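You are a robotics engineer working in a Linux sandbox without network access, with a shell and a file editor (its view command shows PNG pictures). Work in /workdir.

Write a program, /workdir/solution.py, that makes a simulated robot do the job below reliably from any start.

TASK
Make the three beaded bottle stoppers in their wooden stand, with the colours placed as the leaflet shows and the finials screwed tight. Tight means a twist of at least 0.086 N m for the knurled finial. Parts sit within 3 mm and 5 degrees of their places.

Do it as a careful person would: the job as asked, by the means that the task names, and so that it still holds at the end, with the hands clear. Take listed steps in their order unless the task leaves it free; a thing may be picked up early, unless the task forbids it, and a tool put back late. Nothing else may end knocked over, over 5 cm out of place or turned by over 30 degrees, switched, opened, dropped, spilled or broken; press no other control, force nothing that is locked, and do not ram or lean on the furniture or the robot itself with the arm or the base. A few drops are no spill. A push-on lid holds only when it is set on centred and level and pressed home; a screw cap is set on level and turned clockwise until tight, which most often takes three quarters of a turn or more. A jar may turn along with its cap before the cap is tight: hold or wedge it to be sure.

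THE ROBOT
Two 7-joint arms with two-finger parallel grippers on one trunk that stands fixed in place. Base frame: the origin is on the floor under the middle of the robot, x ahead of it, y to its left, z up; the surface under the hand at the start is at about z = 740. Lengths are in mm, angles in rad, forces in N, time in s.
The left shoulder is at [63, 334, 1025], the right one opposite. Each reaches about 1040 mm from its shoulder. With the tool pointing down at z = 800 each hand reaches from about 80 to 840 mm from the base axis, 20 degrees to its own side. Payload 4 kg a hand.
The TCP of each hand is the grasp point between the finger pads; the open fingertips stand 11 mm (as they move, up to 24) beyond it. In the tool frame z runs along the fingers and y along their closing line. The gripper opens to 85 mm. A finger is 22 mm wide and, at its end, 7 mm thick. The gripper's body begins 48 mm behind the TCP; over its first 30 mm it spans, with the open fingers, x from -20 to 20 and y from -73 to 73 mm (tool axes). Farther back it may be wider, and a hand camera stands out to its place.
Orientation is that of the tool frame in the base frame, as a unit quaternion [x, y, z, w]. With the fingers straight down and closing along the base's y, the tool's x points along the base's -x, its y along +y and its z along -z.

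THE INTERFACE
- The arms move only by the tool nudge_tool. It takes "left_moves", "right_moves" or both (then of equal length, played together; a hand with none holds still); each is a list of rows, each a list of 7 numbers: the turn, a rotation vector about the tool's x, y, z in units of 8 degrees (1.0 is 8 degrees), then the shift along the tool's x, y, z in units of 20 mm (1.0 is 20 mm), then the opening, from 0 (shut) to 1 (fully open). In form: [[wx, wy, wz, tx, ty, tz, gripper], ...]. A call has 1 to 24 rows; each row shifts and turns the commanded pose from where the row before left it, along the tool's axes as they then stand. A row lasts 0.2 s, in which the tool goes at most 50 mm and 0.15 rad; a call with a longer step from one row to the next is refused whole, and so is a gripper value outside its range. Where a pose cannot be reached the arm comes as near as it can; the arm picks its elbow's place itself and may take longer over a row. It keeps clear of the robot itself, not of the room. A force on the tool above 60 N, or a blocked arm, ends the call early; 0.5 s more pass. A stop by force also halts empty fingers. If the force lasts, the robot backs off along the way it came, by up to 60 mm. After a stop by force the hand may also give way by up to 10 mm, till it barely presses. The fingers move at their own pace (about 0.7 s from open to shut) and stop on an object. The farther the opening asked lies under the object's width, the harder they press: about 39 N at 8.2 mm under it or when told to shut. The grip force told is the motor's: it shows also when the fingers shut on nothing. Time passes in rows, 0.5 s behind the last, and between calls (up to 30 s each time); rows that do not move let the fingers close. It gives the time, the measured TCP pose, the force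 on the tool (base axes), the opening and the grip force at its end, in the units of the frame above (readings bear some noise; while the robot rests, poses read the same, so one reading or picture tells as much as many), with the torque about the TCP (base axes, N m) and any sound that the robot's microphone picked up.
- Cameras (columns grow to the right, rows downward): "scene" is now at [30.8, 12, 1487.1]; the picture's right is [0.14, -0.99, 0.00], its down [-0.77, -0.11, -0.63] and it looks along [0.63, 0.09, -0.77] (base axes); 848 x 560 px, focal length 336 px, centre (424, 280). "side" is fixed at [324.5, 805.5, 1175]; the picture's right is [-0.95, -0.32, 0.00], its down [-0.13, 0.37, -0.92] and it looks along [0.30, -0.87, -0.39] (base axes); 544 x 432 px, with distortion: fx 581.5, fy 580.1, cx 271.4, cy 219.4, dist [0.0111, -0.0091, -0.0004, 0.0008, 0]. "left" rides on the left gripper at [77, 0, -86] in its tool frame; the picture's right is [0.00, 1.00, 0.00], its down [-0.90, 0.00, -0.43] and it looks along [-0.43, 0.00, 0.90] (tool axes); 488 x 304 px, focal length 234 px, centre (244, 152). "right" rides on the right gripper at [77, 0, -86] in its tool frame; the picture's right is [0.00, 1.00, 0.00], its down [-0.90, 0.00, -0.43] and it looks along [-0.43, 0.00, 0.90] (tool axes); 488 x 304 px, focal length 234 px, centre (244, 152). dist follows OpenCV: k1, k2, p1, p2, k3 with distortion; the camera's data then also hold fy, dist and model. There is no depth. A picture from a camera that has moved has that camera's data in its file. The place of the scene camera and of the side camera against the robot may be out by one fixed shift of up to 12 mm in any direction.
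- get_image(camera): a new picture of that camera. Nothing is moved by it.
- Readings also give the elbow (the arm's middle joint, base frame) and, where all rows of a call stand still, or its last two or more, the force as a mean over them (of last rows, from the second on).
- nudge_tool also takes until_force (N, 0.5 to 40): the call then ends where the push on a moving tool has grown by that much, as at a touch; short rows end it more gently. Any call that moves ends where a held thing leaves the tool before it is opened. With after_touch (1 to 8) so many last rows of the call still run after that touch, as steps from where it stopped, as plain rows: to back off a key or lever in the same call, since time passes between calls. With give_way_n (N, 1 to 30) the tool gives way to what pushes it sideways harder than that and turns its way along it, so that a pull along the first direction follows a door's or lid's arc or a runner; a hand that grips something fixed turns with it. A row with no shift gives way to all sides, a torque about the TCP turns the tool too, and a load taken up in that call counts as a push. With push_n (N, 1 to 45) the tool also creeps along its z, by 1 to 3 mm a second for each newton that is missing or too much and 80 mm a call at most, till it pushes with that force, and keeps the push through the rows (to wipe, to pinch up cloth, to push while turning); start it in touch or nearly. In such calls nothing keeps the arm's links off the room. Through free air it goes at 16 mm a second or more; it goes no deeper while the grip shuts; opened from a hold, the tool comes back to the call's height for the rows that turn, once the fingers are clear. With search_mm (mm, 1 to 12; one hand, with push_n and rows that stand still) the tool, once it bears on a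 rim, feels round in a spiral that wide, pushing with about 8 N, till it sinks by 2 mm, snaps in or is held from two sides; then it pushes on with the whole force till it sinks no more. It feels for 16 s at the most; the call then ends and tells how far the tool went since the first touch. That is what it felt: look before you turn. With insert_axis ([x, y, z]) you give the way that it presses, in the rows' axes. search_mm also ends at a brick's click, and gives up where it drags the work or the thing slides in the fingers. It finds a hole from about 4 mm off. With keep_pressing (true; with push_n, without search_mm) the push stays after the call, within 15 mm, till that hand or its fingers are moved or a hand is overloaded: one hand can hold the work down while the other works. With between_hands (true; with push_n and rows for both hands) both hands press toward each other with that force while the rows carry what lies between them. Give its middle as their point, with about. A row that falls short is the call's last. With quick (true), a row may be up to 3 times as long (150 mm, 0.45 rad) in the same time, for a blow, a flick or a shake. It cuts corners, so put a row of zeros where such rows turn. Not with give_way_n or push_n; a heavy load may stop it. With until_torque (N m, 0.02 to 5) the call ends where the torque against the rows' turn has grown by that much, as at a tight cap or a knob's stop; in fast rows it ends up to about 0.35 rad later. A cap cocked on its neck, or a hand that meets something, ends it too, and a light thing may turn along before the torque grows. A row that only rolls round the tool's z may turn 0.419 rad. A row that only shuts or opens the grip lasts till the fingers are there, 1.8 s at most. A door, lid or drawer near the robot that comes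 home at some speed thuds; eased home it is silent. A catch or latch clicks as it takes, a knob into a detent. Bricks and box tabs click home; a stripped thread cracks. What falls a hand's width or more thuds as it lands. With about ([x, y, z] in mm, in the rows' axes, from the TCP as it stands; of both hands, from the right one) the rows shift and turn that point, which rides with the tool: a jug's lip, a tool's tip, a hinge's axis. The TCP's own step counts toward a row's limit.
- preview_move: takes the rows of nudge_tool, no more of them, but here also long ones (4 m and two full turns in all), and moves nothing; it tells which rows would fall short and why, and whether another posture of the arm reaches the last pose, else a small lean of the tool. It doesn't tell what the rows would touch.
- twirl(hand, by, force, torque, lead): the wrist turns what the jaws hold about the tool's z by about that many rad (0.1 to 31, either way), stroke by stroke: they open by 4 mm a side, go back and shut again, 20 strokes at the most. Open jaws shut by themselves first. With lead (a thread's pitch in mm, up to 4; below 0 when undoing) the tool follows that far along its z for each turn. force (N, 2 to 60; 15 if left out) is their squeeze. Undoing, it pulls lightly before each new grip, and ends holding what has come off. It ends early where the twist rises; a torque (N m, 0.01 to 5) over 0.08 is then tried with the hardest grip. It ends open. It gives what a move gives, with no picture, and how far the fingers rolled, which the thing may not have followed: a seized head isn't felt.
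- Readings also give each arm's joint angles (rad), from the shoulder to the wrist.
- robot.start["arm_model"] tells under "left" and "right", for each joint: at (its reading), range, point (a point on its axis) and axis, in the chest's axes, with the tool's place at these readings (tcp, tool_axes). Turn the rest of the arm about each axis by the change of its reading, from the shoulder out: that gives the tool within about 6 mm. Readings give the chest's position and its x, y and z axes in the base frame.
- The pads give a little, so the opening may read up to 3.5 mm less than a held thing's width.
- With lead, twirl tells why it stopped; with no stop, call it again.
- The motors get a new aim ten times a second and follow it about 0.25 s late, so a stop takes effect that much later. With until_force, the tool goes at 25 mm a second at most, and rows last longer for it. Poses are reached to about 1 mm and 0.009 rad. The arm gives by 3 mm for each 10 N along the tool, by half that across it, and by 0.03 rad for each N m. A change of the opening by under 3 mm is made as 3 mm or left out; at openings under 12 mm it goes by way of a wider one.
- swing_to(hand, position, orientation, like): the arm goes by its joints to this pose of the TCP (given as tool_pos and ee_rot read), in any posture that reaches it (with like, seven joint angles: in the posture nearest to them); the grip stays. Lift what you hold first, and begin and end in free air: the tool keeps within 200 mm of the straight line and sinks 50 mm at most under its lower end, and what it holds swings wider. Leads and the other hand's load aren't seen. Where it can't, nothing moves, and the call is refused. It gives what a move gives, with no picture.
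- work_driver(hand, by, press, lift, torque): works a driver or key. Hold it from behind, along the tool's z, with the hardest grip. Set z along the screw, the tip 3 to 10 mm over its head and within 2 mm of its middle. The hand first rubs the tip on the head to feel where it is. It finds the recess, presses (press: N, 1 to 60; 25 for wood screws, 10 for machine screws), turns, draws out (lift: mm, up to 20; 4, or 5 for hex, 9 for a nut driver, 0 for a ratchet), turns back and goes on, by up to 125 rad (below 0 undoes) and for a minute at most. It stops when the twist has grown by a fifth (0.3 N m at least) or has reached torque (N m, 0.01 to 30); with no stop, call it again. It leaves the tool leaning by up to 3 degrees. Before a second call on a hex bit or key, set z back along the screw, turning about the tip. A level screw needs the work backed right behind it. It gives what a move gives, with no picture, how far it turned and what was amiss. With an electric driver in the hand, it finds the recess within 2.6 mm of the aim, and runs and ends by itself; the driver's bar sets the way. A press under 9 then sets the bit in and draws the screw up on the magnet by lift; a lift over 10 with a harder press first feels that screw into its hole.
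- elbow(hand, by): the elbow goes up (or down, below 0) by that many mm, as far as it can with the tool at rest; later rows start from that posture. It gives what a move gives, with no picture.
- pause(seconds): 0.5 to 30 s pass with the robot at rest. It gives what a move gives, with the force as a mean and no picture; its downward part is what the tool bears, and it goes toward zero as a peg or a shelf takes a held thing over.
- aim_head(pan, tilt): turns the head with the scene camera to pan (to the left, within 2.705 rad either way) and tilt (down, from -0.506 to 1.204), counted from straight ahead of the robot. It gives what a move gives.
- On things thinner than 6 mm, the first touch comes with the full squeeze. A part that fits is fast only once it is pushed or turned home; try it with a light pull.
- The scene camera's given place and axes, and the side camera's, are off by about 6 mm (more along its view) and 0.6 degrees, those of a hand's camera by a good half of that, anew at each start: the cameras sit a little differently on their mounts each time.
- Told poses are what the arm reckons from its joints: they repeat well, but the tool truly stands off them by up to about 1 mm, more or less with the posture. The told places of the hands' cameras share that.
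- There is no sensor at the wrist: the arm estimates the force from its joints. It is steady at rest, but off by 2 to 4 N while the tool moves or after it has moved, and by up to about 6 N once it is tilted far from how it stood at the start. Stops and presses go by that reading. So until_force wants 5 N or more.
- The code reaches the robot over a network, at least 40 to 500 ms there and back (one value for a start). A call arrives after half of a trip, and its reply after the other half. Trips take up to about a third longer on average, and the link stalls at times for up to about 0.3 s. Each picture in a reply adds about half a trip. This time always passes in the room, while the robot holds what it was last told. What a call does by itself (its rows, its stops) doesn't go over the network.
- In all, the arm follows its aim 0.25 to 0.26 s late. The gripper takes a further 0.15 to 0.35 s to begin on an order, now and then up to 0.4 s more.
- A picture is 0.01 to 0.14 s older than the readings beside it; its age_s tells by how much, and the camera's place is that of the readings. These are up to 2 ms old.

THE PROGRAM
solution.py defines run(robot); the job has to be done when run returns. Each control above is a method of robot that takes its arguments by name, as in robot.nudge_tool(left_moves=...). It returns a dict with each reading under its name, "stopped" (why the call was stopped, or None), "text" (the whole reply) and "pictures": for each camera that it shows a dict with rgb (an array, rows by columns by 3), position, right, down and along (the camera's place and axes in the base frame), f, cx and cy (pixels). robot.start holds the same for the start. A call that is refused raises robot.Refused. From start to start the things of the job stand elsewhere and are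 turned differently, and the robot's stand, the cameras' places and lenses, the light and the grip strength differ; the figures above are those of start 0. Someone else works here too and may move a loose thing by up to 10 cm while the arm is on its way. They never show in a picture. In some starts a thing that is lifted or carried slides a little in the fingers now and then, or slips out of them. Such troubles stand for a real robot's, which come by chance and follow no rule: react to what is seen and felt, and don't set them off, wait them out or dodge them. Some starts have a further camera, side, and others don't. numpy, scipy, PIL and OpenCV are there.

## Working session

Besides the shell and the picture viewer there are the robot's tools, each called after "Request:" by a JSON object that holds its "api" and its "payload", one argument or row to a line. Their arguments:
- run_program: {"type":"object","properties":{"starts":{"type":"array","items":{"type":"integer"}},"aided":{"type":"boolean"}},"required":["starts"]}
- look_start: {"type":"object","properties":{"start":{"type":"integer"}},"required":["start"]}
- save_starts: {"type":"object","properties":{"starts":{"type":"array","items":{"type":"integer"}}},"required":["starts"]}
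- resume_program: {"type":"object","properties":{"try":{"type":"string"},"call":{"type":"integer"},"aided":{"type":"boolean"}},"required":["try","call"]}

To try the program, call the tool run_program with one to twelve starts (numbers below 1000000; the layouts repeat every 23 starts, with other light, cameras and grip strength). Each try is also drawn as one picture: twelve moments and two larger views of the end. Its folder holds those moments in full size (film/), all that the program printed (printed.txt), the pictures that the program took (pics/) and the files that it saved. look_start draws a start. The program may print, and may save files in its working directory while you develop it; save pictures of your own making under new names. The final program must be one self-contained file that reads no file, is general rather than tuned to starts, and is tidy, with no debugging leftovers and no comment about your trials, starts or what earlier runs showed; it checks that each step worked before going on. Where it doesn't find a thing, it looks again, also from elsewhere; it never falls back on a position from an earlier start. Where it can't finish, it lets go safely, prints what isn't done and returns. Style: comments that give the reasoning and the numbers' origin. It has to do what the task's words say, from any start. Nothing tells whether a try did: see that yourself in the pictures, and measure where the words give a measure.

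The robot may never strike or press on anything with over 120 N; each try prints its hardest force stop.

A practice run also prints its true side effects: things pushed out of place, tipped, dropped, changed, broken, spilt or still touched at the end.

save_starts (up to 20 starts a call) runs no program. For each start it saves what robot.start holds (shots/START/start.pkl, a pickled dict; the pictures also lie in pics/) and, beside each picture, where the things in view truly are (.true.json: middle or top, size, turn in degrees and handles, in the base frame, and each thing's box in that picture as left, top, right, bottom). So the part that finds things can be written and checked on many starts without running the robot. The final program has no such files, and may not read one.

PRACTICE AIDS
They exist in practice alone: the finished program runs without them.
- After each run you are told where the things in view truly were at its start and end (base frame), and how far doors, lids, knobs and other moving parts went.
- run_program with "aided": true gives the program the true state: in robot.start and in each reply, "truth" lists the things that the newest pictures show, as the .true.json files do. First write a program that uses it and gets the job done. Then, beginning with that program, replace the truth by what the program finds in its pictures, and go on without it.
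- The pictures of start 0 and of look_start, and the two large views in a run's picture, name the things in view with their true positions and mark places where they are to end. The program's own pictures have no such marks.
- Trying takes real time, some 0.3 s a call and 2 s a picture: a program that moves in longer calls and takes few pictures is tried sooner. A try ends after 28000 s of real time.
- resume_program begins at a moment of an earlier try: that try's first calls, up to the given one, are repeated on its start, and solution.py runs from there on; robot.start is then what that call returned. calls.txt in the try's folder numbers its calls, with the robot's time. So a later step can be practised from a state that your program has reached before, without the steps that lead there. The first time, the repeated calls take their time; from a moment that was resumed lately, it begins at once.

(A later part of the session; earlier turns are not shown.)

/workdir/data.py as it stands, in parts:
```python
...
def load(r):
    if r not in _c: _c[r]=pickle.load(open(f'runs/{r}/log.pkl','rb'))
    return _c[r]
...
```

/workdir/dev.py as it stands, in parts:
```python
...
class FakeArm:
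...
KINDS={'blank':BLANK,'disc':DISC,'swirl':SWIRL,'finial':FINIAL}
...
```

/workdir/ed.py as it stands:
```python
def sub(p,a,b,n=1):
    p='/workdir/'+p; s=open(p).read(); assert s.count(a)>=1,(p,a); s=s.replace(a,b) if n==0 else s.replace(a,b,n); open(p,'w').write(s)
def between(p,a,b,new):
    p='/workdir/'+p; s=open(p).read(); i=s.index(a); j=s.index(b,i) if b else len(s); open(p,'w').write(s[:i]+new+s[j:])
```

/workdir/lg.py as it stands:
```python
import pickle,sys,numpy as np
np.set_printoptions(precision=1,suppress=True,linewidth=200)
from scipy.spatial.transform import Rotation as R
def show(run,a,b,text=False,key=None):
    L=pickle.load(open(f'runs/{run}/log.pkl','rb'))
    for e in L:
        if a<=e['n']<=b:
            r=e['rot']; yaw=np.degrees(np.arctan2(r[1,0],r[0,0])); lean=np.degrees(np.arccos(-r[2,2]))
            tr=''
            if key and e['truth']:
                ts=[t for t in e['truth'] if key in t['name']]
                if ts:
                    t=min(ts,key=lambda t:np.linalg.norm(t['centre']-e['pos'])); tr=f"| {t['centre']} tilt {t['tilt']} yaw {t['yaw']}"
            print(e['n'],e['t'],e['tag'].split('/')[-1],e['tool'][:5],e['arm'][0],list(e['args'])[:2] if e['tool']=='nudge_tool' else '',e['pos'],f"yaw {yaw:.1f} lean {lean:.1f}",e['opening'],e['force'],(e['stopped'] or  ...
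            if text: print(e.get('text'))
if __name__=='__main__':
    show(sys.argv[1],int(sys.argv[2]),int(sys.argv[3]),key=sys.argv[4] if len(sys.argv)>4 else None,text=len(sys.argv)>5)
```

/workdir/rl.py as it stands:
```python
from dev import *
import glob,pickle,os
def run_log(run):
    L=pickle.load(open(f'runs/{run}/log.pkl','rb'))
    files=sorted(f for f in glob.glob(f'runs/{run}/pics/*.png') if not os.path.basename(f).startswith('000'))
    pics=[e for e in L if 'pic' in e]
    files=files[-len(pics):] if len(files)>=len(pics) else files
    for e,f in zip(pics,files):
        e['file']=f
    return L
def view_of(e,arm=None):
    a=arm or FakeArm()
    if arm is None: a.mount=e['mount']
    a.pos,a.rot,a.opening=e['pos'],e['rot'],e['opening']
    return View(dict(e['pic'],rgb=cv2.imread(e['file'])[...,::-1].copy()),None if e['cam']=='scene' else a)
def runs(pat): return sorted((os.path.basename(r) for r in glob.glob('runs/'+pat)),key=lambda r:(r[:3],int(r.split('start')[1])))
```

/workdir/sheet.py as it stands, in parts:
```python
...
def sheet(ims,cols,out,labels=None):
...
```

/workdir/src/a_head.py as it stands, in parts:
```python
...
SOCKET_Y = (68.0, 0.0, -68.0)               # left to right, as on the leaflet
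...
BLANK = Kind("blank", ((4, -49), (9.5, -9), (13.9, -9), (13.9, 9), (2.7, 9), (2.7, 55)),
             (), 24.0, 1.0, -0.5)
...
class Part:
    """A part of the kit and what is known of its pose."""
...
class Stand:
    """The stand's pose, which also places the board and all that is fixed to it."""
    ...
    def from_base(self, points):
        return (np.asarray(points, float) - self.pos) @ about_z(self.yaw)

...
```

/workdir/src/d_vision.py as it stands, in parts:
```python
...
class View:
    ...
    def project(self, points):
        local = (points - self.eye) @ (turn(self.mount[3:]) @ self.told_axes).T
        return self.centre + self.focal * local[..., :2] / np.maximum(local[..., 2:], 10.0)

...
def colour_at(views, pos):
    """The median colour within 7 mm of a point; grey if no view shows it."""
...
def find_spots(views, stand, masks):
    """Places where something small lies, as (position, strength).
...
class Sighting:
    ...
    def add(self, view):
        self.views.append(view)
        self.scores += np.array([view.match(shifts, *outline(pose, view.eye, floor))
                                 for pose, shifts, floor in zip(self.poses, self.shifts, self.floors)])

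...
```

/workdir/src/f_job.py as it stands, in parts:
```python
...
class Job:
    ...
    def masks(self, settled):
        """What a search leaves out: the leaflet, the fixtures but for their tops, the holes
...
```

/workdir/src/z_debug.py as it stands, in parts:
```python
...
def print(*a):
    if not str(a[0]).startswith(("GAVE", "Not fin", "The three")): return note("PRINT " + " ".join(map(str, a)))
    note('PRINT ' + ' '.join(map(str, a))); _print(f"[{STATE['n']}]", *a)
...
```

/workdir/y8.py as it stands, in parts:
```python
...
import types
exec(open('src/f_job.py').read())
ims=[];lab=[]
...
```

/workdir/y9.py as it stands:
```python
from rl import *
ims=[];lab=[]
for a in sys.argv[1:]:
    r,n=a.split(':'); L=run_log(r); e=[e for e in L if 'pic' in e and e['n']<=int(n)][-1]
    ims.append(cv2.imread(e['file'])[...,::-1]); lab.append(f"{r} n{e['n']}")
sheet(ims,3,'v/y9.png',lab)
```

View /workdir/v/y9.png

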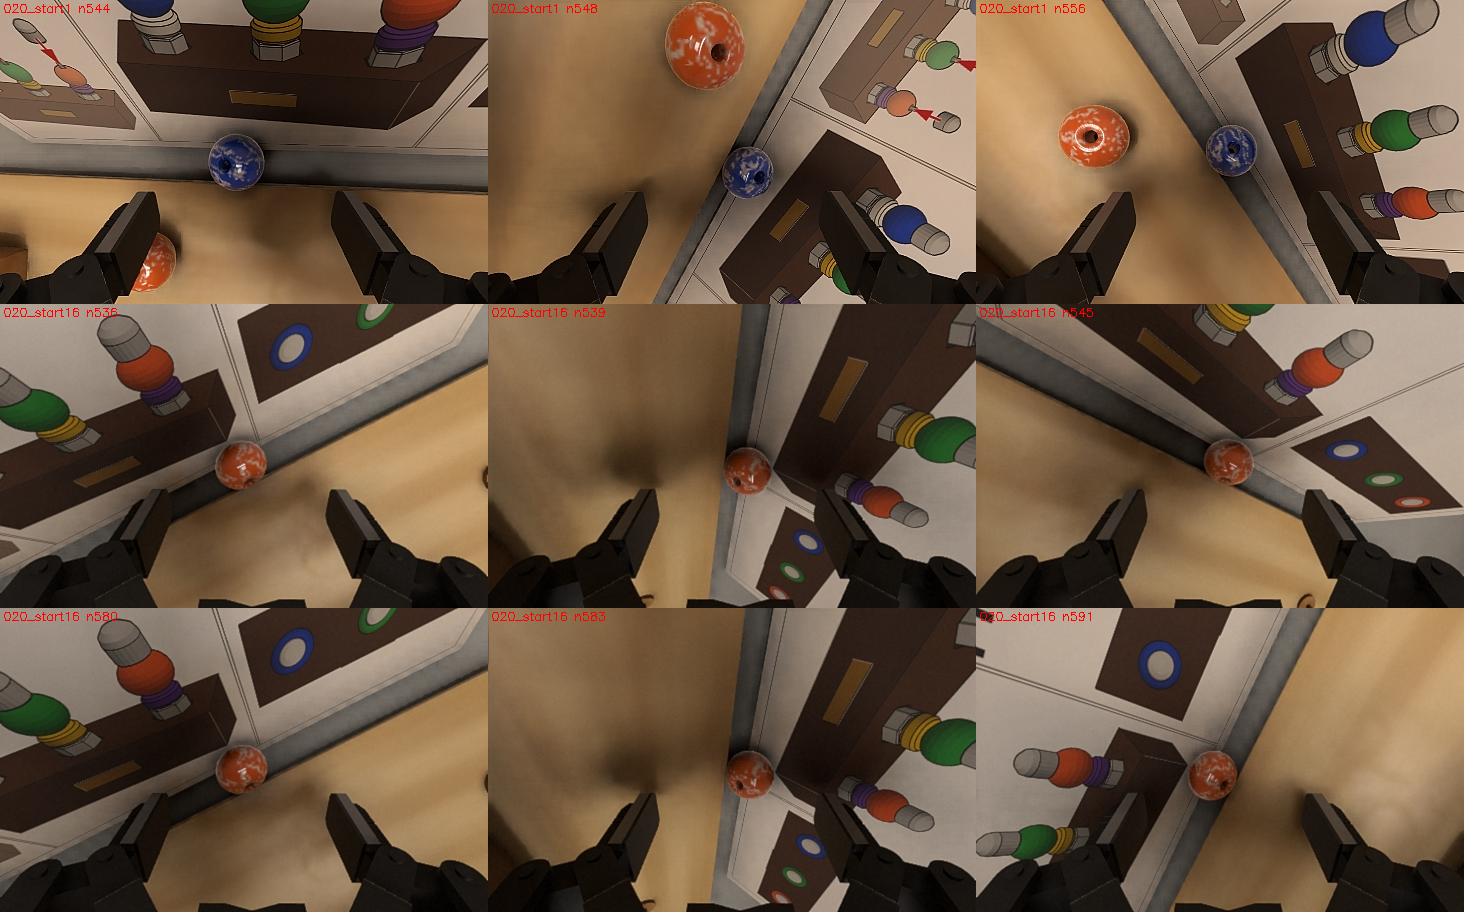

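```bash
cd /workdir && grep -v "like" runs/020_start22/notes.txt | tail -34 | cut -c1-200; echo ======; grep -v like runs/020_start21/notes.txt | tail -24 | cut -c1-130; echo =====; grep -v like runs/020_start19/notes.txt | tail -12 | cut -c1-130; python3 - <<'E'
import json,glob
for s in range(0,23,2):
    T=json.load(open(glob.glob(f'shots/{s}/pics/*scene.true.json')[0]))
    T=T if isinstance(T,list) else T.get('things',T)
    print(s,[(t['name'],t.get('centre') or t.get('top'),t.get('size')) for t in T if 'table' in t['name'] or 'bench' in t['name'] or 'stopper stand' in t['name']])
E
```

```text
[966] inspect right steel finial [616.9  -8.7 817.8] ax [0. 0. 1.] err [  3.9   1.3 -53.2] tilt 0
[966] no move
[966] PRINT the steel finial at [617.  -9. 818.] can neither be gripped nor pushed
[996] survey steel finial [633.  -3.]
[1011] inspect right steel finial [617.4  -8.7 817.8] ax [0. 0. 1.] err [  4.4   1.3 -53.2] tilt 0
[1011] no move
[1011] PRINT the steel finial at [617.  -9. 818.] can neither be gripped nor pushed
[1043] survey steel finial [633.  -5.]
[1063] inspect right steel finial [617.2  -9.  817.8] ax [0. 0. 1.] err [  4.2   1.  -53.2] tilt 0
[1063] no move
[1063] PRINT the steel finial at [617.  -9. 818.] can neither be gripped nor pushed
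[1094] survey steel finial [633.  -3.]
[1115] inspect right steel finial [617.4  -9.5 817.8] ax [0. 0. 1.] err [  4.4   0.5 -53.2] tilt 0
[1115] no move
[1115] PRINT the steel finial at [617.  -9. 818.] can neither be gripped nor pushed
[1145] survey steel finial [633.  -3.]
[1166] inspect right steel finial [616.9  -8.7 817.8] ax [0. 0. 1.] err [  3.9   1.3 -53.2] tilt 0
[1166] no move
[1166] PRINT the steel finial at [617.  -9. 818.] can neither be gripped nor pushed
[1196] survey steel finial [633.  -3.]
[1216] inspect right steel finial [617.2  -8.5 817.8] ax [0. 0. 1.] err [  4.2   1.5 -53.2] tilt 0
[1216] no move
[1216] PRINT the steel finial at [617.  -8. 818.] can neither be gripped nor pushed
[1246] survey steel finial [633.  -3.]
[1261] inspect right steel finial [617.4  -8.7 817.8] ax [0. 0. 1.] err [  4.4   1.3 -53.2] tilt 0
[1261] no move
[1261] PRINT the steel finial at [617.  -9. 818.] can neither be gripped nor pushed
[1294] survey steel finial [633.  -3.]
[1314] inspect right steel finial [616.4  -8.  817.8] ax [0. 0. 1.] err [  3.4   2.  -53.2] tilt 0
[1314] no move
[1314] PRINT the steel finial at [616.  -8. 818.] can neither be gripped nor pushed
[1314] PRINT GAVE UP the steel finial could not be fitted
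[1314] PRINT Not finished: the steel finial could not be fitted. Not fitted: steel finial.
[1315] real 2149 s, robot 2263.7
======
[170] picked yellow disc bead opening 26.4 load [-0.2 -0.  18.7]
[175] DROPPED disc at [637.  57. 896.]: [613.0, 59.0, 824.0] t0 y-129.0; [783.0, -165.0, 753.0] t90 y-85.0; [633.0, 230.0, 766.0] 
[177] PRINT the yellow disc bead has slipped
[194] survey yellow disc bead [ 783. -156.]; purple disc bead [631. 230.]; blue swirl bead [703.  88.]; green swirl bead [ 523. -1
[201] inspect right yellow disc bead [ 783.8 -167.   753. ] ax [0.99 0.16 0.  ] err [ 0.8 -2.   0. ] tilt 90
[201] no move
[210] PRINT the yellow disc bead at [ 784. -167.  753.] did not let itself be pushed all the way
[240] survey yellow disc bead [ 697. -172.]; purple disc bead [631. 230.]; blue swirl bead [703.  88.]; green swirl bead [ 523. -1
[247] PRINT the yellow disc bead at [ 697. -172.  765.] is not there
[277] survey yellow disc bead [ 657. -126.]; purple disc bead [631. 230.]; blue swirl bead [703.  88.]; green swirl bead [ 523. -1
[302] PRINT the yellow disc bead at [ 657. -126.  759.] is not there
[332] survey yellow disc bead [ 661. -110.]; purple disc bead [631. 230.]; blue swirl bead [703.  88.]; green swirl bead [ 523. -1
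[342] PRINT the yellow disc bead at [ 661. -110.  759.] is not there
[372] survey yellow disc bead [723. 172.]; purple disc bead [631. 230.]; blue swirl bead [703.  88.]; green swirl bead [ 523. -130
[388] PRINT the yellow disc bead at [723. 172. 759.] is not there
[418] survey yellow disc bead [719. 154.]; purple disc bead [631. 230.]; blue swirl bead [703.  88.]; green swirl bead [ 523. -130
[431] PRINT the yellow disc bead at [719. 154. 803.] is not there
[460] survey yellow disc bead [691. 134.]; purple disc bead [631. 230.]; blue swirl bead [703.  88.]; green swirl bead [ 523. -130
[474] PRINT the yellow disc bead at [691. 134. 759.] is not there
[503] survey yellow disc bead [669. 140.]; purple disc bead [631. 230.]; blue swirl bead [703.  88.]; green swirl bead [ 523. -130
[515] PRINT the yellow disc bead at [669. 140. 803.] is not there
[515] PRINT GAVE UP the yellow disc bead could not be fitted
[515] PRINT Not finished: the yellow disc bead could not be fitted. Not fitted: yellow disc bead, purple disc bead, blue swirl bea
[516] real 1021 s, robot 1129.6
=====
[350] PRINT the white disc bead at [587. 106. 760.] can neither be gripped nor pushed
[379] survey white disc bead [582. 107.]; yellow disc bead [697. 231.]; purple disc bead [631. 229.]; blue swirl bead [716. -41.];
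[388] inspect left white disc bead [586.9 105.6 759.5] ax [0. 0. 1.] err [-0.1  0.6 -0.5] tilt 0
[388] no move
[388] PRINT the white disc bead at [587. 106. 760.] can neither be gripped nor pushed
[417] survey white disc bead [582. 109.]; yellow disc bead [697. 231.]; purple disc bead [631. 229.]; blue swirl bead [716. -41.];
[427] inspect left white disc bead [586.9 105.1 759.5] ax [0. 0. 1.] err [-0.1  0.1 -0.5] tilt 0
[427] no move
[427] PRINT the white disc bead at [587. 105. 760.] can neither be gripped nor pushed
[427] PRINT GAVE UP the white disc bead could not be fitted
[427] PRINT Not finished: the white disc bead could not be fitted. Not fitted: white disc bead, yellow disc bead, purple disc bead
[428] real 800 s, robot 814.1
0 [('stopper stand', [613.0, 90.0, 781.0], [200.0, 70.0, 54.0])]
2 [('stopper stand', [663.0, -60.0, 781.0], [200.0, 70.0, 54.0])]
4 [('stopper stand', [663.0, 40.0, 781.0], [200.0, 70.0, 54.0])]
6 [('stopper stand', [613.0, 140.0, 781.0], [200.0, 70.0, 54.0])]
8 [('stopper stand', [663.0, 90.0, 781.0], [200.0, 70.0, 54.0])]
10 [('stopper stand', [663.0, -10.0, 781.0], [200.0, 70.0, 54.0])]
12 [('stopper stand', [663.0, 90.0, 781.0], [200.0, 70.0, 54.0])]
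14 [('stopper stand', [663.0, 90.0, 781.0], [200.0, 70.0, 54.0])]
16 [('stopper stand', [613.0, -10.0, 781.0], [200.0, 70.0, 54.0])]
18 [('stopper stand', [663.0, 40.0, 781.0], [200.0, 70.0, 54.0])]
20 [('stopper stand', [613.0, -60.0, 781.0], [200.0, 70.0, 54.0])]
22 [('stopper stand', [613.0, -10.0, 781.0], [200.0, 70.0, 54.0])]
```

```bash
cd /workdir && cat y6.py | head -30; grep -n "DROPPED fin" -A8 runs/020_start22/notes.txt | cut -c1-200 | tail -12; python3 - <<'E'
from rl import *
L=run_log('020_start22')
print([ (e['n'],e['tag'].split('/')[-1]) for e in L if 'pic' in e and 1255<e['n']<1315])
E
```

```text
from rl import *
ims=[];lab=[]
for r in runs('018_*'):
    L=run_log(r); 
    looks=[e for e in L if e['tag'].startswith('data look') and 'pic' in e]
    for k in range(0,len(looks),5):
        for e in looks[k:k+2]:
            ims.append(cv2.imread(e['file'])[:220,94:394,::-1]); lab.append(f"{r[9:]} #{k//5} n{e['n']}")
sheet(ims,6,'v/y6.png',lab)
178-[900] picked steel finial opening 20.8 load [ 0.1  0.  17.1]
179-[908] set down off [ 0.5  0.5 -0.3] stop False
--
185:[926] DROPPED finial at [ 601. -111.  899.]: [614.0, 58.0, 871.0] t0 y-109.0; [613.0, -10.0, 871.0] t0 y-55.0; [638.0, -157.0, 764.0] t90 y131.0
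186-[928] PRINT the steel finial has slipped
187-[946] survey steel finial [633.  -3.]
188-[966]    like inspect 0.36 0.30 0.29 0.27
189-[966] inspect right steel finial [616.9  -8.7 817.8] ax [0. 0. 1.] err [  3.9   1.3 -53.2] tilt 0
190-[966] no move
191-[966] PRINT the steel finial at [617.  -9. 818.] can neither be gripped nor pushed
192-[996] survey steel finial [633.  -3.]
193-[1011]    like inspect 0.37 0.30 0.34
[(1261, 'inspect'), (1267, 'survey'), (1269, 'survey'), (1271, 'survey'), (1273, 'survey'), (1275, 'survey'), (1277, 'survey'), (1279, 'survey'), (1282, 'survey'), (1284, 'survey'), (1286, 'survey'), (1288, 'survey'), (1290, 'survey'), (1292, 'survey'), (1294, 'survey'), (1297, 'inspect'), (1303, 'inspect'), (1309, 'inspect'), (1314, 'inspect')]
```

```bash
cd /workdir && cat > y12.py <<'E'
# replay a survey: python3 y12.py run n0 n1
from rl import *
exec(open('src/f_job.py').read())
def replay(run,n0,n1):
    L=run_log(run); es=[e for e in L if 'pic' in e and n0<=e['n']<=n1 and e['tag'].endswith('survey')]
    views=[view_of(e) for e in es]
    st=Stand(*[e for e in L if e['arm']=='left' and e['n']<=n1][-1]['stand'])
    job=Job.__new__(Job); a=FakeArm(); a.stand=st; job.arms=[a]; job.misses=[]
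    import re
    m=re.search(r'leaflet .*\((\S+), (\S+)\)',open(f'runs/{run}/notes.txt').read().replace('np.float64(','').replace('), ',', ').replace('))',')'))
    job.leaflet=(float(m[1]),float(m[2]))
    truth={}
    for e in es:
        for t in e['truth']:
            k=[k for k in KINDS if k in t['name']]
            if k: truth[(t['name'],tuple(np.round(np.array(t['centre'])/6)))]=(KINDS[k[0]],t)
    settled=[];loose=[]
    for k,t in truth.values():
        l=st.from_base(t['centre'])
        if abs(l[0])<5 and min(abs(l[1]-np.array(SOCKET_Y)))<5 or k is BLANK and t['tilt']<5: settled.append(Part(k,np.add(t['centre'],(0,0,-3*(k is BLANK)))))
        else: loose.append(t)
    return job,st,views,settled,loose
if __name__=='__main__':
    job,st,views,settled,loose=replay(sys.argv[1],int(sys.argv[2]),int(sys.argv[3]))
    print([(t['name'],t['centre']) for t in loose])
    spots=find_spots(views,st,job.masks(settled))
    for p,s in sorted(spots,key=lambda s:-s[1])[:14]: print(p.round(),st.from_base(p).round(),round(s,2),colour_at(views,p))
    ims=[]
    for v in views[:8]:
        im=v.rgb.copy()
        for p,s in spots:
            u=v.project(p); cv2.circle(im,(int(u[0]),int(u[1])),10,(255,0,255),1); cv2.putText(im,f'{s:.2f}',(int(u[0])+10,int(u[1])),0,.35,(255,0,255))
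        ims.append(im)
    sheet(ims,3,'v/y12.png',[str(i) for i in range(len(ims))])
E
python3 y12.py 020_start22 1265 1295; python3 y12.py 020_start21 211 240 | head -8;  python3 y12.py 020_start1 660 690 | head -12; python3 y12.py 020_start22 1265 1295 >/dev/null
```

```text
[('knurled finial', [638.0, -157.0, 764.0])]
[ 235. -468.  752.] [-378. -460.  -56.] 0.54 [-0.  0.]
[ 215. -476.  752.] [-398. -468.  -56.] 0.54 [-0. -0.]
[641. 569. 752.] [ 28. 578. -56.] 0.53 [ 0.32 -0.37]
[ 203. -354.  752.] [-410. -346.  -56.] 0.52 [ 0.01 -0.01]
[ 219. -374.  752.] [-394. -366.  -56.] 0.52 [ 0.19 -0.07]
[ 257. -470.  752.] [-356. -462.  -56.] 0.52 [-0.  0.]
[ 259. -376.  752.] [-354. -368.  -56.] 0.5 [0.   0.01]
[ 239. -380.  752.] [-374. -372.  -56.] 0.5 [-0.   -0.08]
[ 285. -462.  752.] [-328. -454.  -56.] 0.49 [ 0. -0.]
[ 659. -111.  766.] [  46. -102.  -42.] 0.45 [ 0.16 -0.24]
[ 333. -456.  752.] [-280. -448.  -56.] 0.45 [ 0.01 -0.01]
[873. 461. 752.] [260. 470. -56.] 0.45 [ 0.03 -0.03]
[ 289. -416.  752.] [-324. -408.  -56.] 0.44 [ 0.14 -0.07]
[ 321. -414.  752.] [-292. -406.  -56.] 0.43 [ 0.13 -0.09]
[('blue swirl bead', [706.0, 87.0, 767.0]), ('yellow disc bead', [787.0, -191.0, 753.0]), ('green swirl bead', [529.0, -131.0, 767.0]), ('purple disc bead', [633.0, 230.0, 766.0]), ('orange swirl bead', [611.0, -227.0, 767.0]), ('knurled finial', [765.0, -309.0, 764.0]), ('knurled finial', [601.0, -285.0, 764.0]), ('knurled finial', [464.0, -140.0, 764.0])]
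[705.  88. 765.] [ 94.  96. -42.] 0.73 [-0.11  0.45]
[ 527. -128.  765.] [ -84. -120.  -42.] 0.7 [-0.32 -0.33]
[ 609. -228.  765.] [  -2. -220.  -42.] 0.7 [ 0.48 -0.22]
[633. 230. 771.] [ 22. 238. -36.] 0.68 [0.34 0.65]
[ 599. -284.  765.] [ -12. -276.  -42.] 0.56 [ 0.1  -0.07]
[ 765. -310.  765.] [ 154. -302.  -42.] 0.56 [ 0.08 -0.04]
[ 461. -140.  765.] [-150. -132.  -42.] 0.51 [ 0.05 -0.02]
[('blue swirl bead', [836.0, -63.0, 762.0]), ('green swirl bead', [572.0, -49.0, 767.0]), ('orange swirl bead', [777.0, -12.0, 767.0]), ('knurled finial', [649.0, -422.0, 751.0]), ('knurled finial', [740.0, -345.0, 764.0]), ('knurled finial', [546.0, -154.0, 764.0])]
[568. -52. 765.] [-94.   8. -42.] 0.75 [-0.33 -0.36]
[772. -16. 765.] [110.  44. -42.] 0.7 [ 0.56 -0.3 ]
[ 742. -344.  765.] [  80. -284.  -42.] 0.65 [ 0.11 -0.06]
[ 548. -154.  765.] [-114.  -94.  -42.] 0.6 [ 0.13 -0.09]
[512. 220. 765.] [-150.  280.  -42.] 0.52 [ 0.11 -0.14]
[ 652. -418.  751.] [ -10. -358.  -56.] 0.51 [ 0.06 -0.03]
[514. 186. 765.] [-148.  246.  -42.] 0.48 [ 0.1  -0.12]
[826. -60. 765.] [164.  -0. -42.] 0.45 [-0.03  0.38]
[ 750. -224.  771.] [  88. -164.  -36.] 0.39 [ 0.25 -0.34]
[744. 180. 765.] [ 82. 240. -42.] 0.35 [ 0.29 -0.34]
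[ 680. -222.  771.] [  18. -162.  -36.] 0.34 [ 0.23 -0.32]
```

View /workdir/v/y12.png

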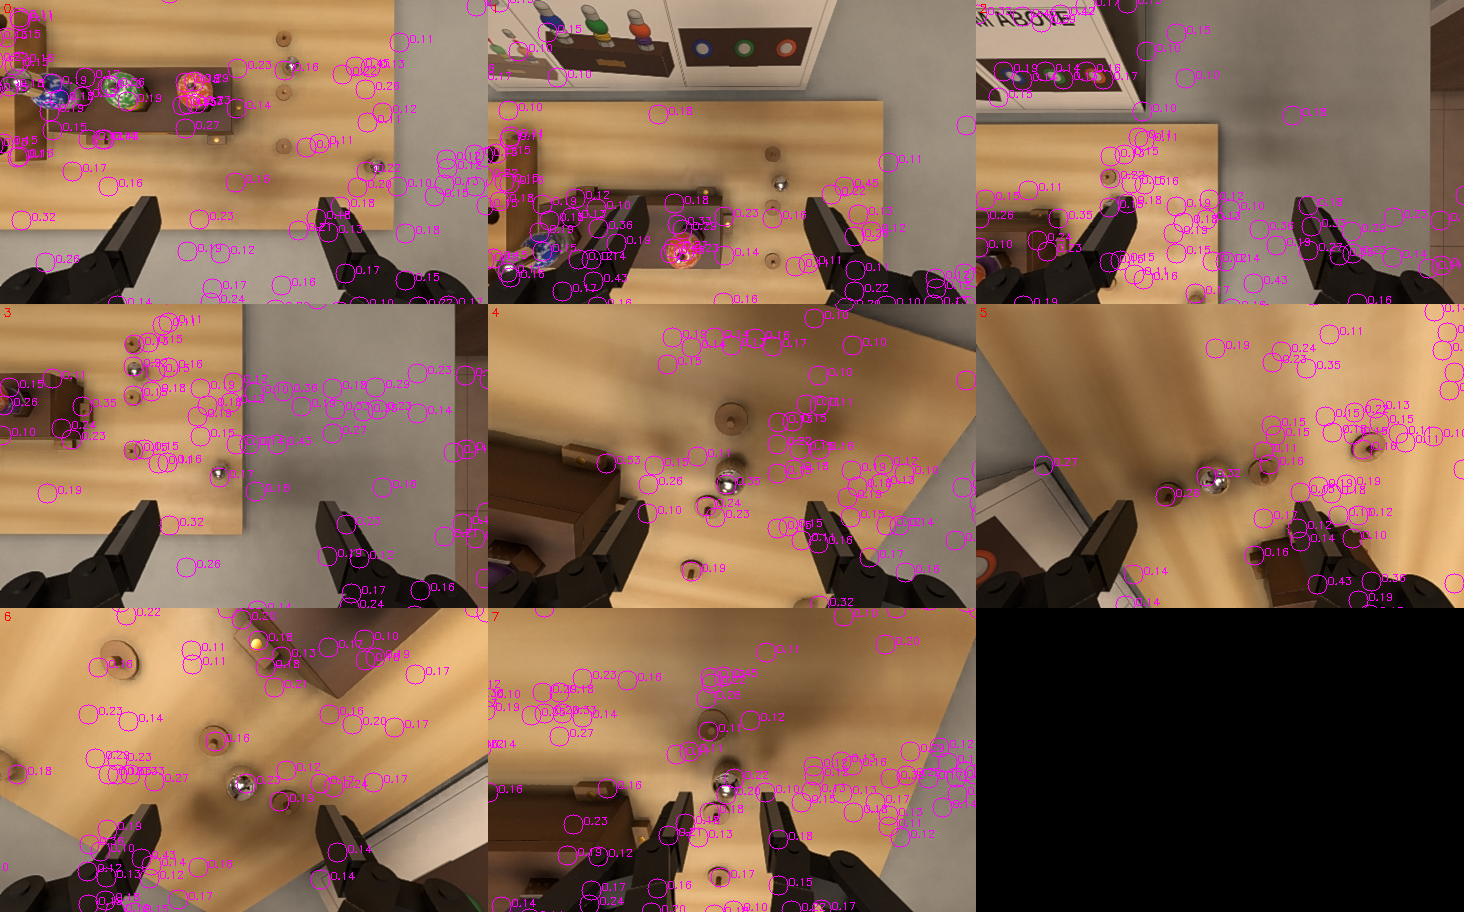

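```bash
cd /workdir && ls runs/020_start22/pics | wc -l; ls runs/020_start22/pics | head -8;  ls runs/020_start22/pics | tail -5; python3 - <<'E'
from rl import *
L=run_log('020_start22')
print(len([e for e in L if 'pic' in e]))
import json
print(json.load(open(sorted(glob.glob('runs/020_start22/pics/*.json'))[-1])))
print([e['n'] for e in L if 'pic' in e][:10])
E
```

```text
790
000_left.json
000_left.png
000_right.json
000_right.png
000_scene.json
000_scene.png
000_side.json
000_side.png
994_left.png
996_left.json
996_left.png
999_right.json
999_right.png
391
{'position': [552.5, -121.1, 1058.0], 'right': [-0.0004, -1.0, 0.002], 'down': [-1.0, 0.0004, 0.001], 'along': [-0.001, -0.002, -1.0], 'f': 234.5, 'cx': 244.0, 'cy': 152.0, 'age_s': 0.027}
[4, 6, 8, 11, 16, 18, 20, 23, 25, 28]
```

```bash
cd /workdir && python3 - <<'E'
from ed import *
sub('rl.py',"files=sorted(f for f in glob.glob(f'runs/{run}/pics/*.png') if not os.path.basename(f).startswith('000'))","files=sorted((f for f in glob.glob(f'runs/{run}/pics/*.png') if not os.path.basename(f).startswith('000')),key=lambda f:int(os.path.basename(f).split('_')[0]))")
E
python3 y12.py 020_start22 1265 1295; python3 y12.py 020_start21 211 240 | tail -8
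```

```text
[('knurled finial', [638.0, -157.0, 764.0])]
[ 633. -163.  766.] [  20. -154.  -42.] 0.56 [ 0.17 -0.22]
[465. 269. 766.] [-148.  278.  -42.] 0.51 [ 0.06 -0.15]
[465. 229. 766.] [-148.  238.  -42.] 0.46 [ 0.06 -0.14]
[695. 229. 766.] [ 82. 238. -42.] 0.36 [ 0.25 -0.35]
[ 699. -181.  766.] [  86. -172.  -42.] 0.35 [ 0.23 -0.34]
[565. 223. 766.] [-48. 232. -42.] 0.35 [ 0.23 -0.29]
[633. 223. 766.] [ 20. 232. -42.] 0.32 [ 0.24 -0.3 ]
[ 563. -173.  772.] [ -50. -164.  -36.] 0.31 [ 0.21 -0.29]
[637.  87. 820.] [24. 96. 12.] 0.24 [ 0.2  -0.22]
[ 771. -323.  752.] [ 158. -314.  -56.] 0.24 [ 0.02 -0.03]
[ 455. -323.  752.] [-158. -314.  -56.] 0.21 [ 0.03 -0.04]
[723. 177. 766.] [110. 186. -42.] 0.18 [ 0.22 -0.34]
[725. 145. 766.] [112. 154. -42.] 0.17 [ 0.24 -0.36]
[623. -55. 820.] [ 10. -46.  12.] 0.16 [ 0.26 -0.16]
[ 461. -140.  765.] [-150. -132.  -42.] 0.51 [ 0.05 -0.02]
[463. 272. 765.] [-148.  280.  -42.] 0.5 [ 0.05 -0.14]
[463. 240. 765.] [-148.  248.  -42.] 0.47 [ 0.05 -0.13]
[695. 226. 765.] [ 84. 234. -42.] 0.35 [ 0.23 -0.33]
[567. 226. 765.] [-44. 234. -42.] 0.34 [ 0.21 -0.28]
[ 697. -172.  771.] [  86. -164.  -36.] 0.34 [ 0.22 -0.34]
[ 631. -170.  771.] [  20. -162.  -36.] 0.29 [ 0.2  -0.31]
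[ 561. -172.  771.] [ -50. -164.  -36.] 0.28 [ 0.21 -0.29]
```

```bash
cd /workdir && grep -H "PRINT" runs/01[3-7]*/notes.txt | grep -v "three stoppers" | cut -c6-150 | head -50; python3 y9.py 020_start21:201 020_start21:216 020_start21:218 020_start21:228 020_start21:230 020_start21:232
```

```text
016_start0/notes.txt:[95] PRINT the steel blank stays 5 mm over its place
016_start0/notes.txt:[281] PRINT no orange swirl bead at [740. 118. 767.]
016_start13/notes.txt:[91] PRINT the part left the fingers
017_start10/notes.txt:[37] PRINT the right camera does not see the stand where the head did
017_start10/notes.txt:[73] PRINT the right camera does not see the stand where the head did
017_start10/notes.txt:[109] PRINT the right camera does not see the stand where the head did
017_start10/notes.txt:[110] PRINT Not finished: the stand was not found. Not fitted: steel blank, steel blank, steel blank.
017_start18/notes.txt:[409] PRINT the part left the fingers
017_start20/notes.txt:[308] PRINT the part left the fingers
017_start20/notes.txt:[324] PRINT no steel finial at [ 545. -205.  763.]
017_start20/notes.txt:[353] PRINT no steel finial at [ 524. -247.  763.]
017_start20/notes.txt:[396] PRINT the right arm did not get where it was sent
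017_start20/notes.txt:[422] PRINT the right arm did not get where it was sent
017_start20/notes.txt:[445] PRINT the right arm did not get where it was sent
017_start20/notes.txt:[469] PRINT the right arm did not get where it was sent
017_start20/notes.txt:[491] PRINT the right arm did not get where it was sent
017_start20/notes.txt:[515] PRINT the right arm did not get where it was sent
017_start20/notes.txt:[538] PRINT the right arm did not get where it was sent
017_start20/notes.txt:[561] PRINT the right arm did not get where it was sent
017_start20/notes.txt:[583] PRINT the right arm did not get where it was sent
017_start20/notes.txt:[590] PRINT Not finished: the steel finial could not be fitted. Not fitted: steel finial, steel finial, steel finial.
017_start3/notes.txt:[404] PRINT the part left the fingers
```

View /workdir/v/y9.png

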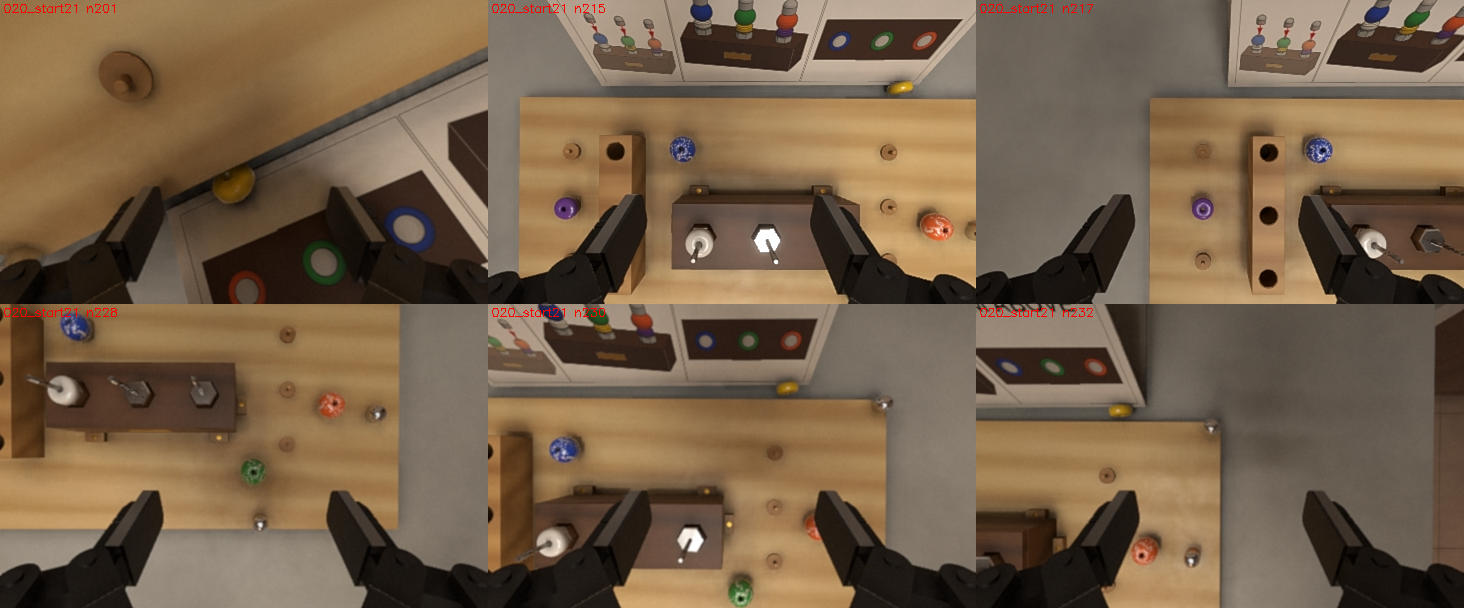

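```bash
cd /workdir && cp -r src src_v2 && python3 lg.py 016_start13 91 91; python3 lg.py 017_start18 409 409;python3 lg.py 017_start20 308 308;python3 lg.py 017_start3 404 404; cat ed.py; cat p3.py; grep -h twirl runs/01[67]*/notes.txt | sed 's/.*rolled//' | sort | uniq -c | sort -k2 -n | head -50 | tr '\n' ';'
```

```text
91 198.1  nudge l [] [631.6 154.8 913.2] yaw -30.0 lean 0.2 16.8 [-0.4, -1.6, -1.7]  
409 1068.3  nudge r [] [ 774.1 -295.7  822.8] yaw 2.4 lean 9.8 12.0 [1.8, 1.7, -3.2]  
308 540.8  nudge r [] [ 544.8 -204.9  872.1] yaw 9.6 lean 0.4 11.9 [1.1, -0.4, 0.4]  
404 1098.6  nudge r [] [387.7   2.6 813. ] yaw 144.2 lean 38.5 12.0 [-1.3, -0.4, -0.7]  
def sub(p,a,b,n=1):
    p='/workdir/'+p; s=open(p).read(); assert s.count(a)>=1,(p,a); s=s.replace(a,b) if n==0 else s.replace(a,b,n); open(p,'w').write(s)
def between(p,a,b,new):
    p='/workdir/'+p; s=open(p).read(); i=s.index(a); j=s.index(b,i) if b else len(s); open(p,'w').write(s[:i]+new+s[j:])
from p1 import *
import re
kn=sys.argv[1]; kind=KINDS[kn]; rng=np.random.default_rng(int(sys.argv[2])); N=int(sys.argv[3])
order=[BLANK,DISC,SWIRL,FINIAL]; res=[]
for it in range(N):
    n=int(rng.integers(23)); j,stand=fake_job(n); sock=int(rng.integers(3))
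    for k in order:
        ps=sorted([p for p in j.parts if p.kind is k],key=lambda p:{'white':0,'yellow':1,'purple':2,'blue':0,'green':1,'orange':2}.get(p.colour,-p.pos[1]-.01*p.pos[0]))
        for s,p in enumerate(ps):
            if order.index(k)<order.index(kind) or (k is kind and s<sock): p.take_pose(Part(k,stand.socket(s,k.seat))); p.home=True
            elif k is kind and s==sock: part=p
    T=j.terrain(j.arms[0],part); p0=part.pos.copy(); top=rng.random()<.2
    while True:
        pos=stand.to_base((rng.uniform(-110,150),rng.uniform(-150,230),0))
        a=about_z(rng.uniform(0,6.3))[:,0]
        ax=unit(a+.18*UP) if kind is BLANK else [UP,a][rng.random()<(.1 if kind is DISC else .6)]
        fl=stand.floor(pos); pos[2]=fl+under(kind,ax); part.pos,part.axis=pos,ax
        if (fl>stand.pos[2]-20)==top and T.depth(part.rings()+2.2*UP,0).max()<.5 and T.depth(part.rings()+2.2*UP,12).max()>5: break
    line=f"{n} {sock} {stand.from_base(pos).round()} {ax.round(1)}"; out=''; t0=time.time()
    for k in range(3):
        if j.plan(part,sock,j.arms): break
        q=plan_push(j.arms,part,T)
        if not q: out+=' NOPUSH'; break
        d=q[2]-q[1]; out+=f" push {q[0].name[0]} {d[:2].round()} p{np.degrees(np.arcsin(q[3][2,0])):.0f} tip {(q[1]+fingertip(0)*q[3][:,2]-part.pos)[2]:.0f};"
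        part.pos=q[4]
    out+=simulate(j,stand,part,sock)
    res.append(('NONE' in out,'push' in out))
    if 'push' in out or 'NONE' in out: print(line,out,f'{time.time()-t0:.0f}s',flush=True)
print(kn,np.mean(res,0))
      1  5.62 open 32.0;      1  6.301 open 31.6;      1  6.405 open 31.7;      1  6.51 open 31.7;      2  6.51 open 31.6;      1  6.528 open 31.6;      1  6.528 open 31.7;      1  6.528 open 31.9;      1  6.615 open 31.7;      1  6.615 open 31.9;      3  6.632 open 31.4;      3  6.632 open 31.6;      5  6.632 open 31.7;      1  6.754 open 31.6;      2  6.754 open 32.0;      1  7.086 open 31.6;      1  7.086 open 31.7;      2  7.086 open 31.9;      1  7.208 open 31.9;      1  15.184 open 31.6;      1  15.184 open 32.0;      2  15.184 open 31.7;      1  15.359 open 31.6;      2  15.359 open 31.4;      2  15.359 open 31.7;      2  15.359 open 31.9;      1  15.533 open 31.4;      2  15.533 open 31.7;      3  15.533 open 31.9;      4  15.533 open 31.6;      5  15.533 open 32.0;      3  15.708 open 31.4;      4  15.708 open 32.0;      6  15.708 open 31.7;      7  15.708 open 31.9;      9  15.708 open 31.6;      1  15.882 open 31.6;      2  15.882 open 31.7;      2  15.882 open 32.0;
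```

```bash
cd /workdir && grep -n "left the fingers" -B3 src_v1/c_arm.py; grep -n "grip(" src_v1/f_job.py; grep -n "grip(" runs/017_start3/solution.py 2>/dev/null; ls runs/017_start3; python3 - <<'E'
import pickle,glob
for f in sorted(glob.glob('runs/0[12]*/log.pkl')):
    if f[5:8]<'016': continue
    L=pickle.load(open(f,'rb'))
    for e in L:
        t=e.get('text') or ''
        if e['tool']=='nudge_tool' and e.get('stopped') and 'until_force' not in e['args'] and 'search_mm' not in e['args'] or (e.get('load') and e['opening']<19):
            print(f[5:-8],e['n'],e['opening'],e.get('load') and e['load'][0],(e['stopped'] or '')[:100])
E
```

```text
97-            reply = self.call("nudge_tool", **{self.name + "_moves": rows[i:i + 24]}, **options)
98-            if self.load and self.opening < 12:      # no part is that thin where it is gripped
99-                self.load = None
100:                raise Trouble("the part left the fingers")
230:        arm.grip(0.0)
283:        arm.grip(FINIAL.width + 12)         # whatever the grip was, the wrist must turn about the rod
285:        arm.grip(0.0)
295:        arm.grip(0.0)
398:    def grip(self, opening):
1117:        arm.grip(0.0)
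1124:        arm.grip(arm.opening + spread)
1143:        arm.grip(FINIAL.width + 12)         # whatever the grip was, the wrist must turn about the rod
1152:        arm.grip(0.0)
calls.txt
film
film.png
log.pkl
notes.txt
pics
printed.txt
solution.py
016_start13 89 4.8 blank stopped in row 4 (left hand): the held thing left the tool; the commanded pose is now the measured o
017_start18 406 18.4 finial 
017_start18 407 0.0 finial stopped in row 1 (right hand): the held thing left the tool; the commanded pose is now the measured 
017_start20 306 0.0 finial stopped in row 5 (right hand): the held thing left the tool; the commanded pose is now the measured 
017_start3 402 0.0 finial stopped in row 5 (right hand): the held thing left the tool; the commanded pose is now the measured 
019_start6 142 4.9 blank stopped in row 4 (left hand): the held thing left the tool; the commanded pose is now the measured o
```

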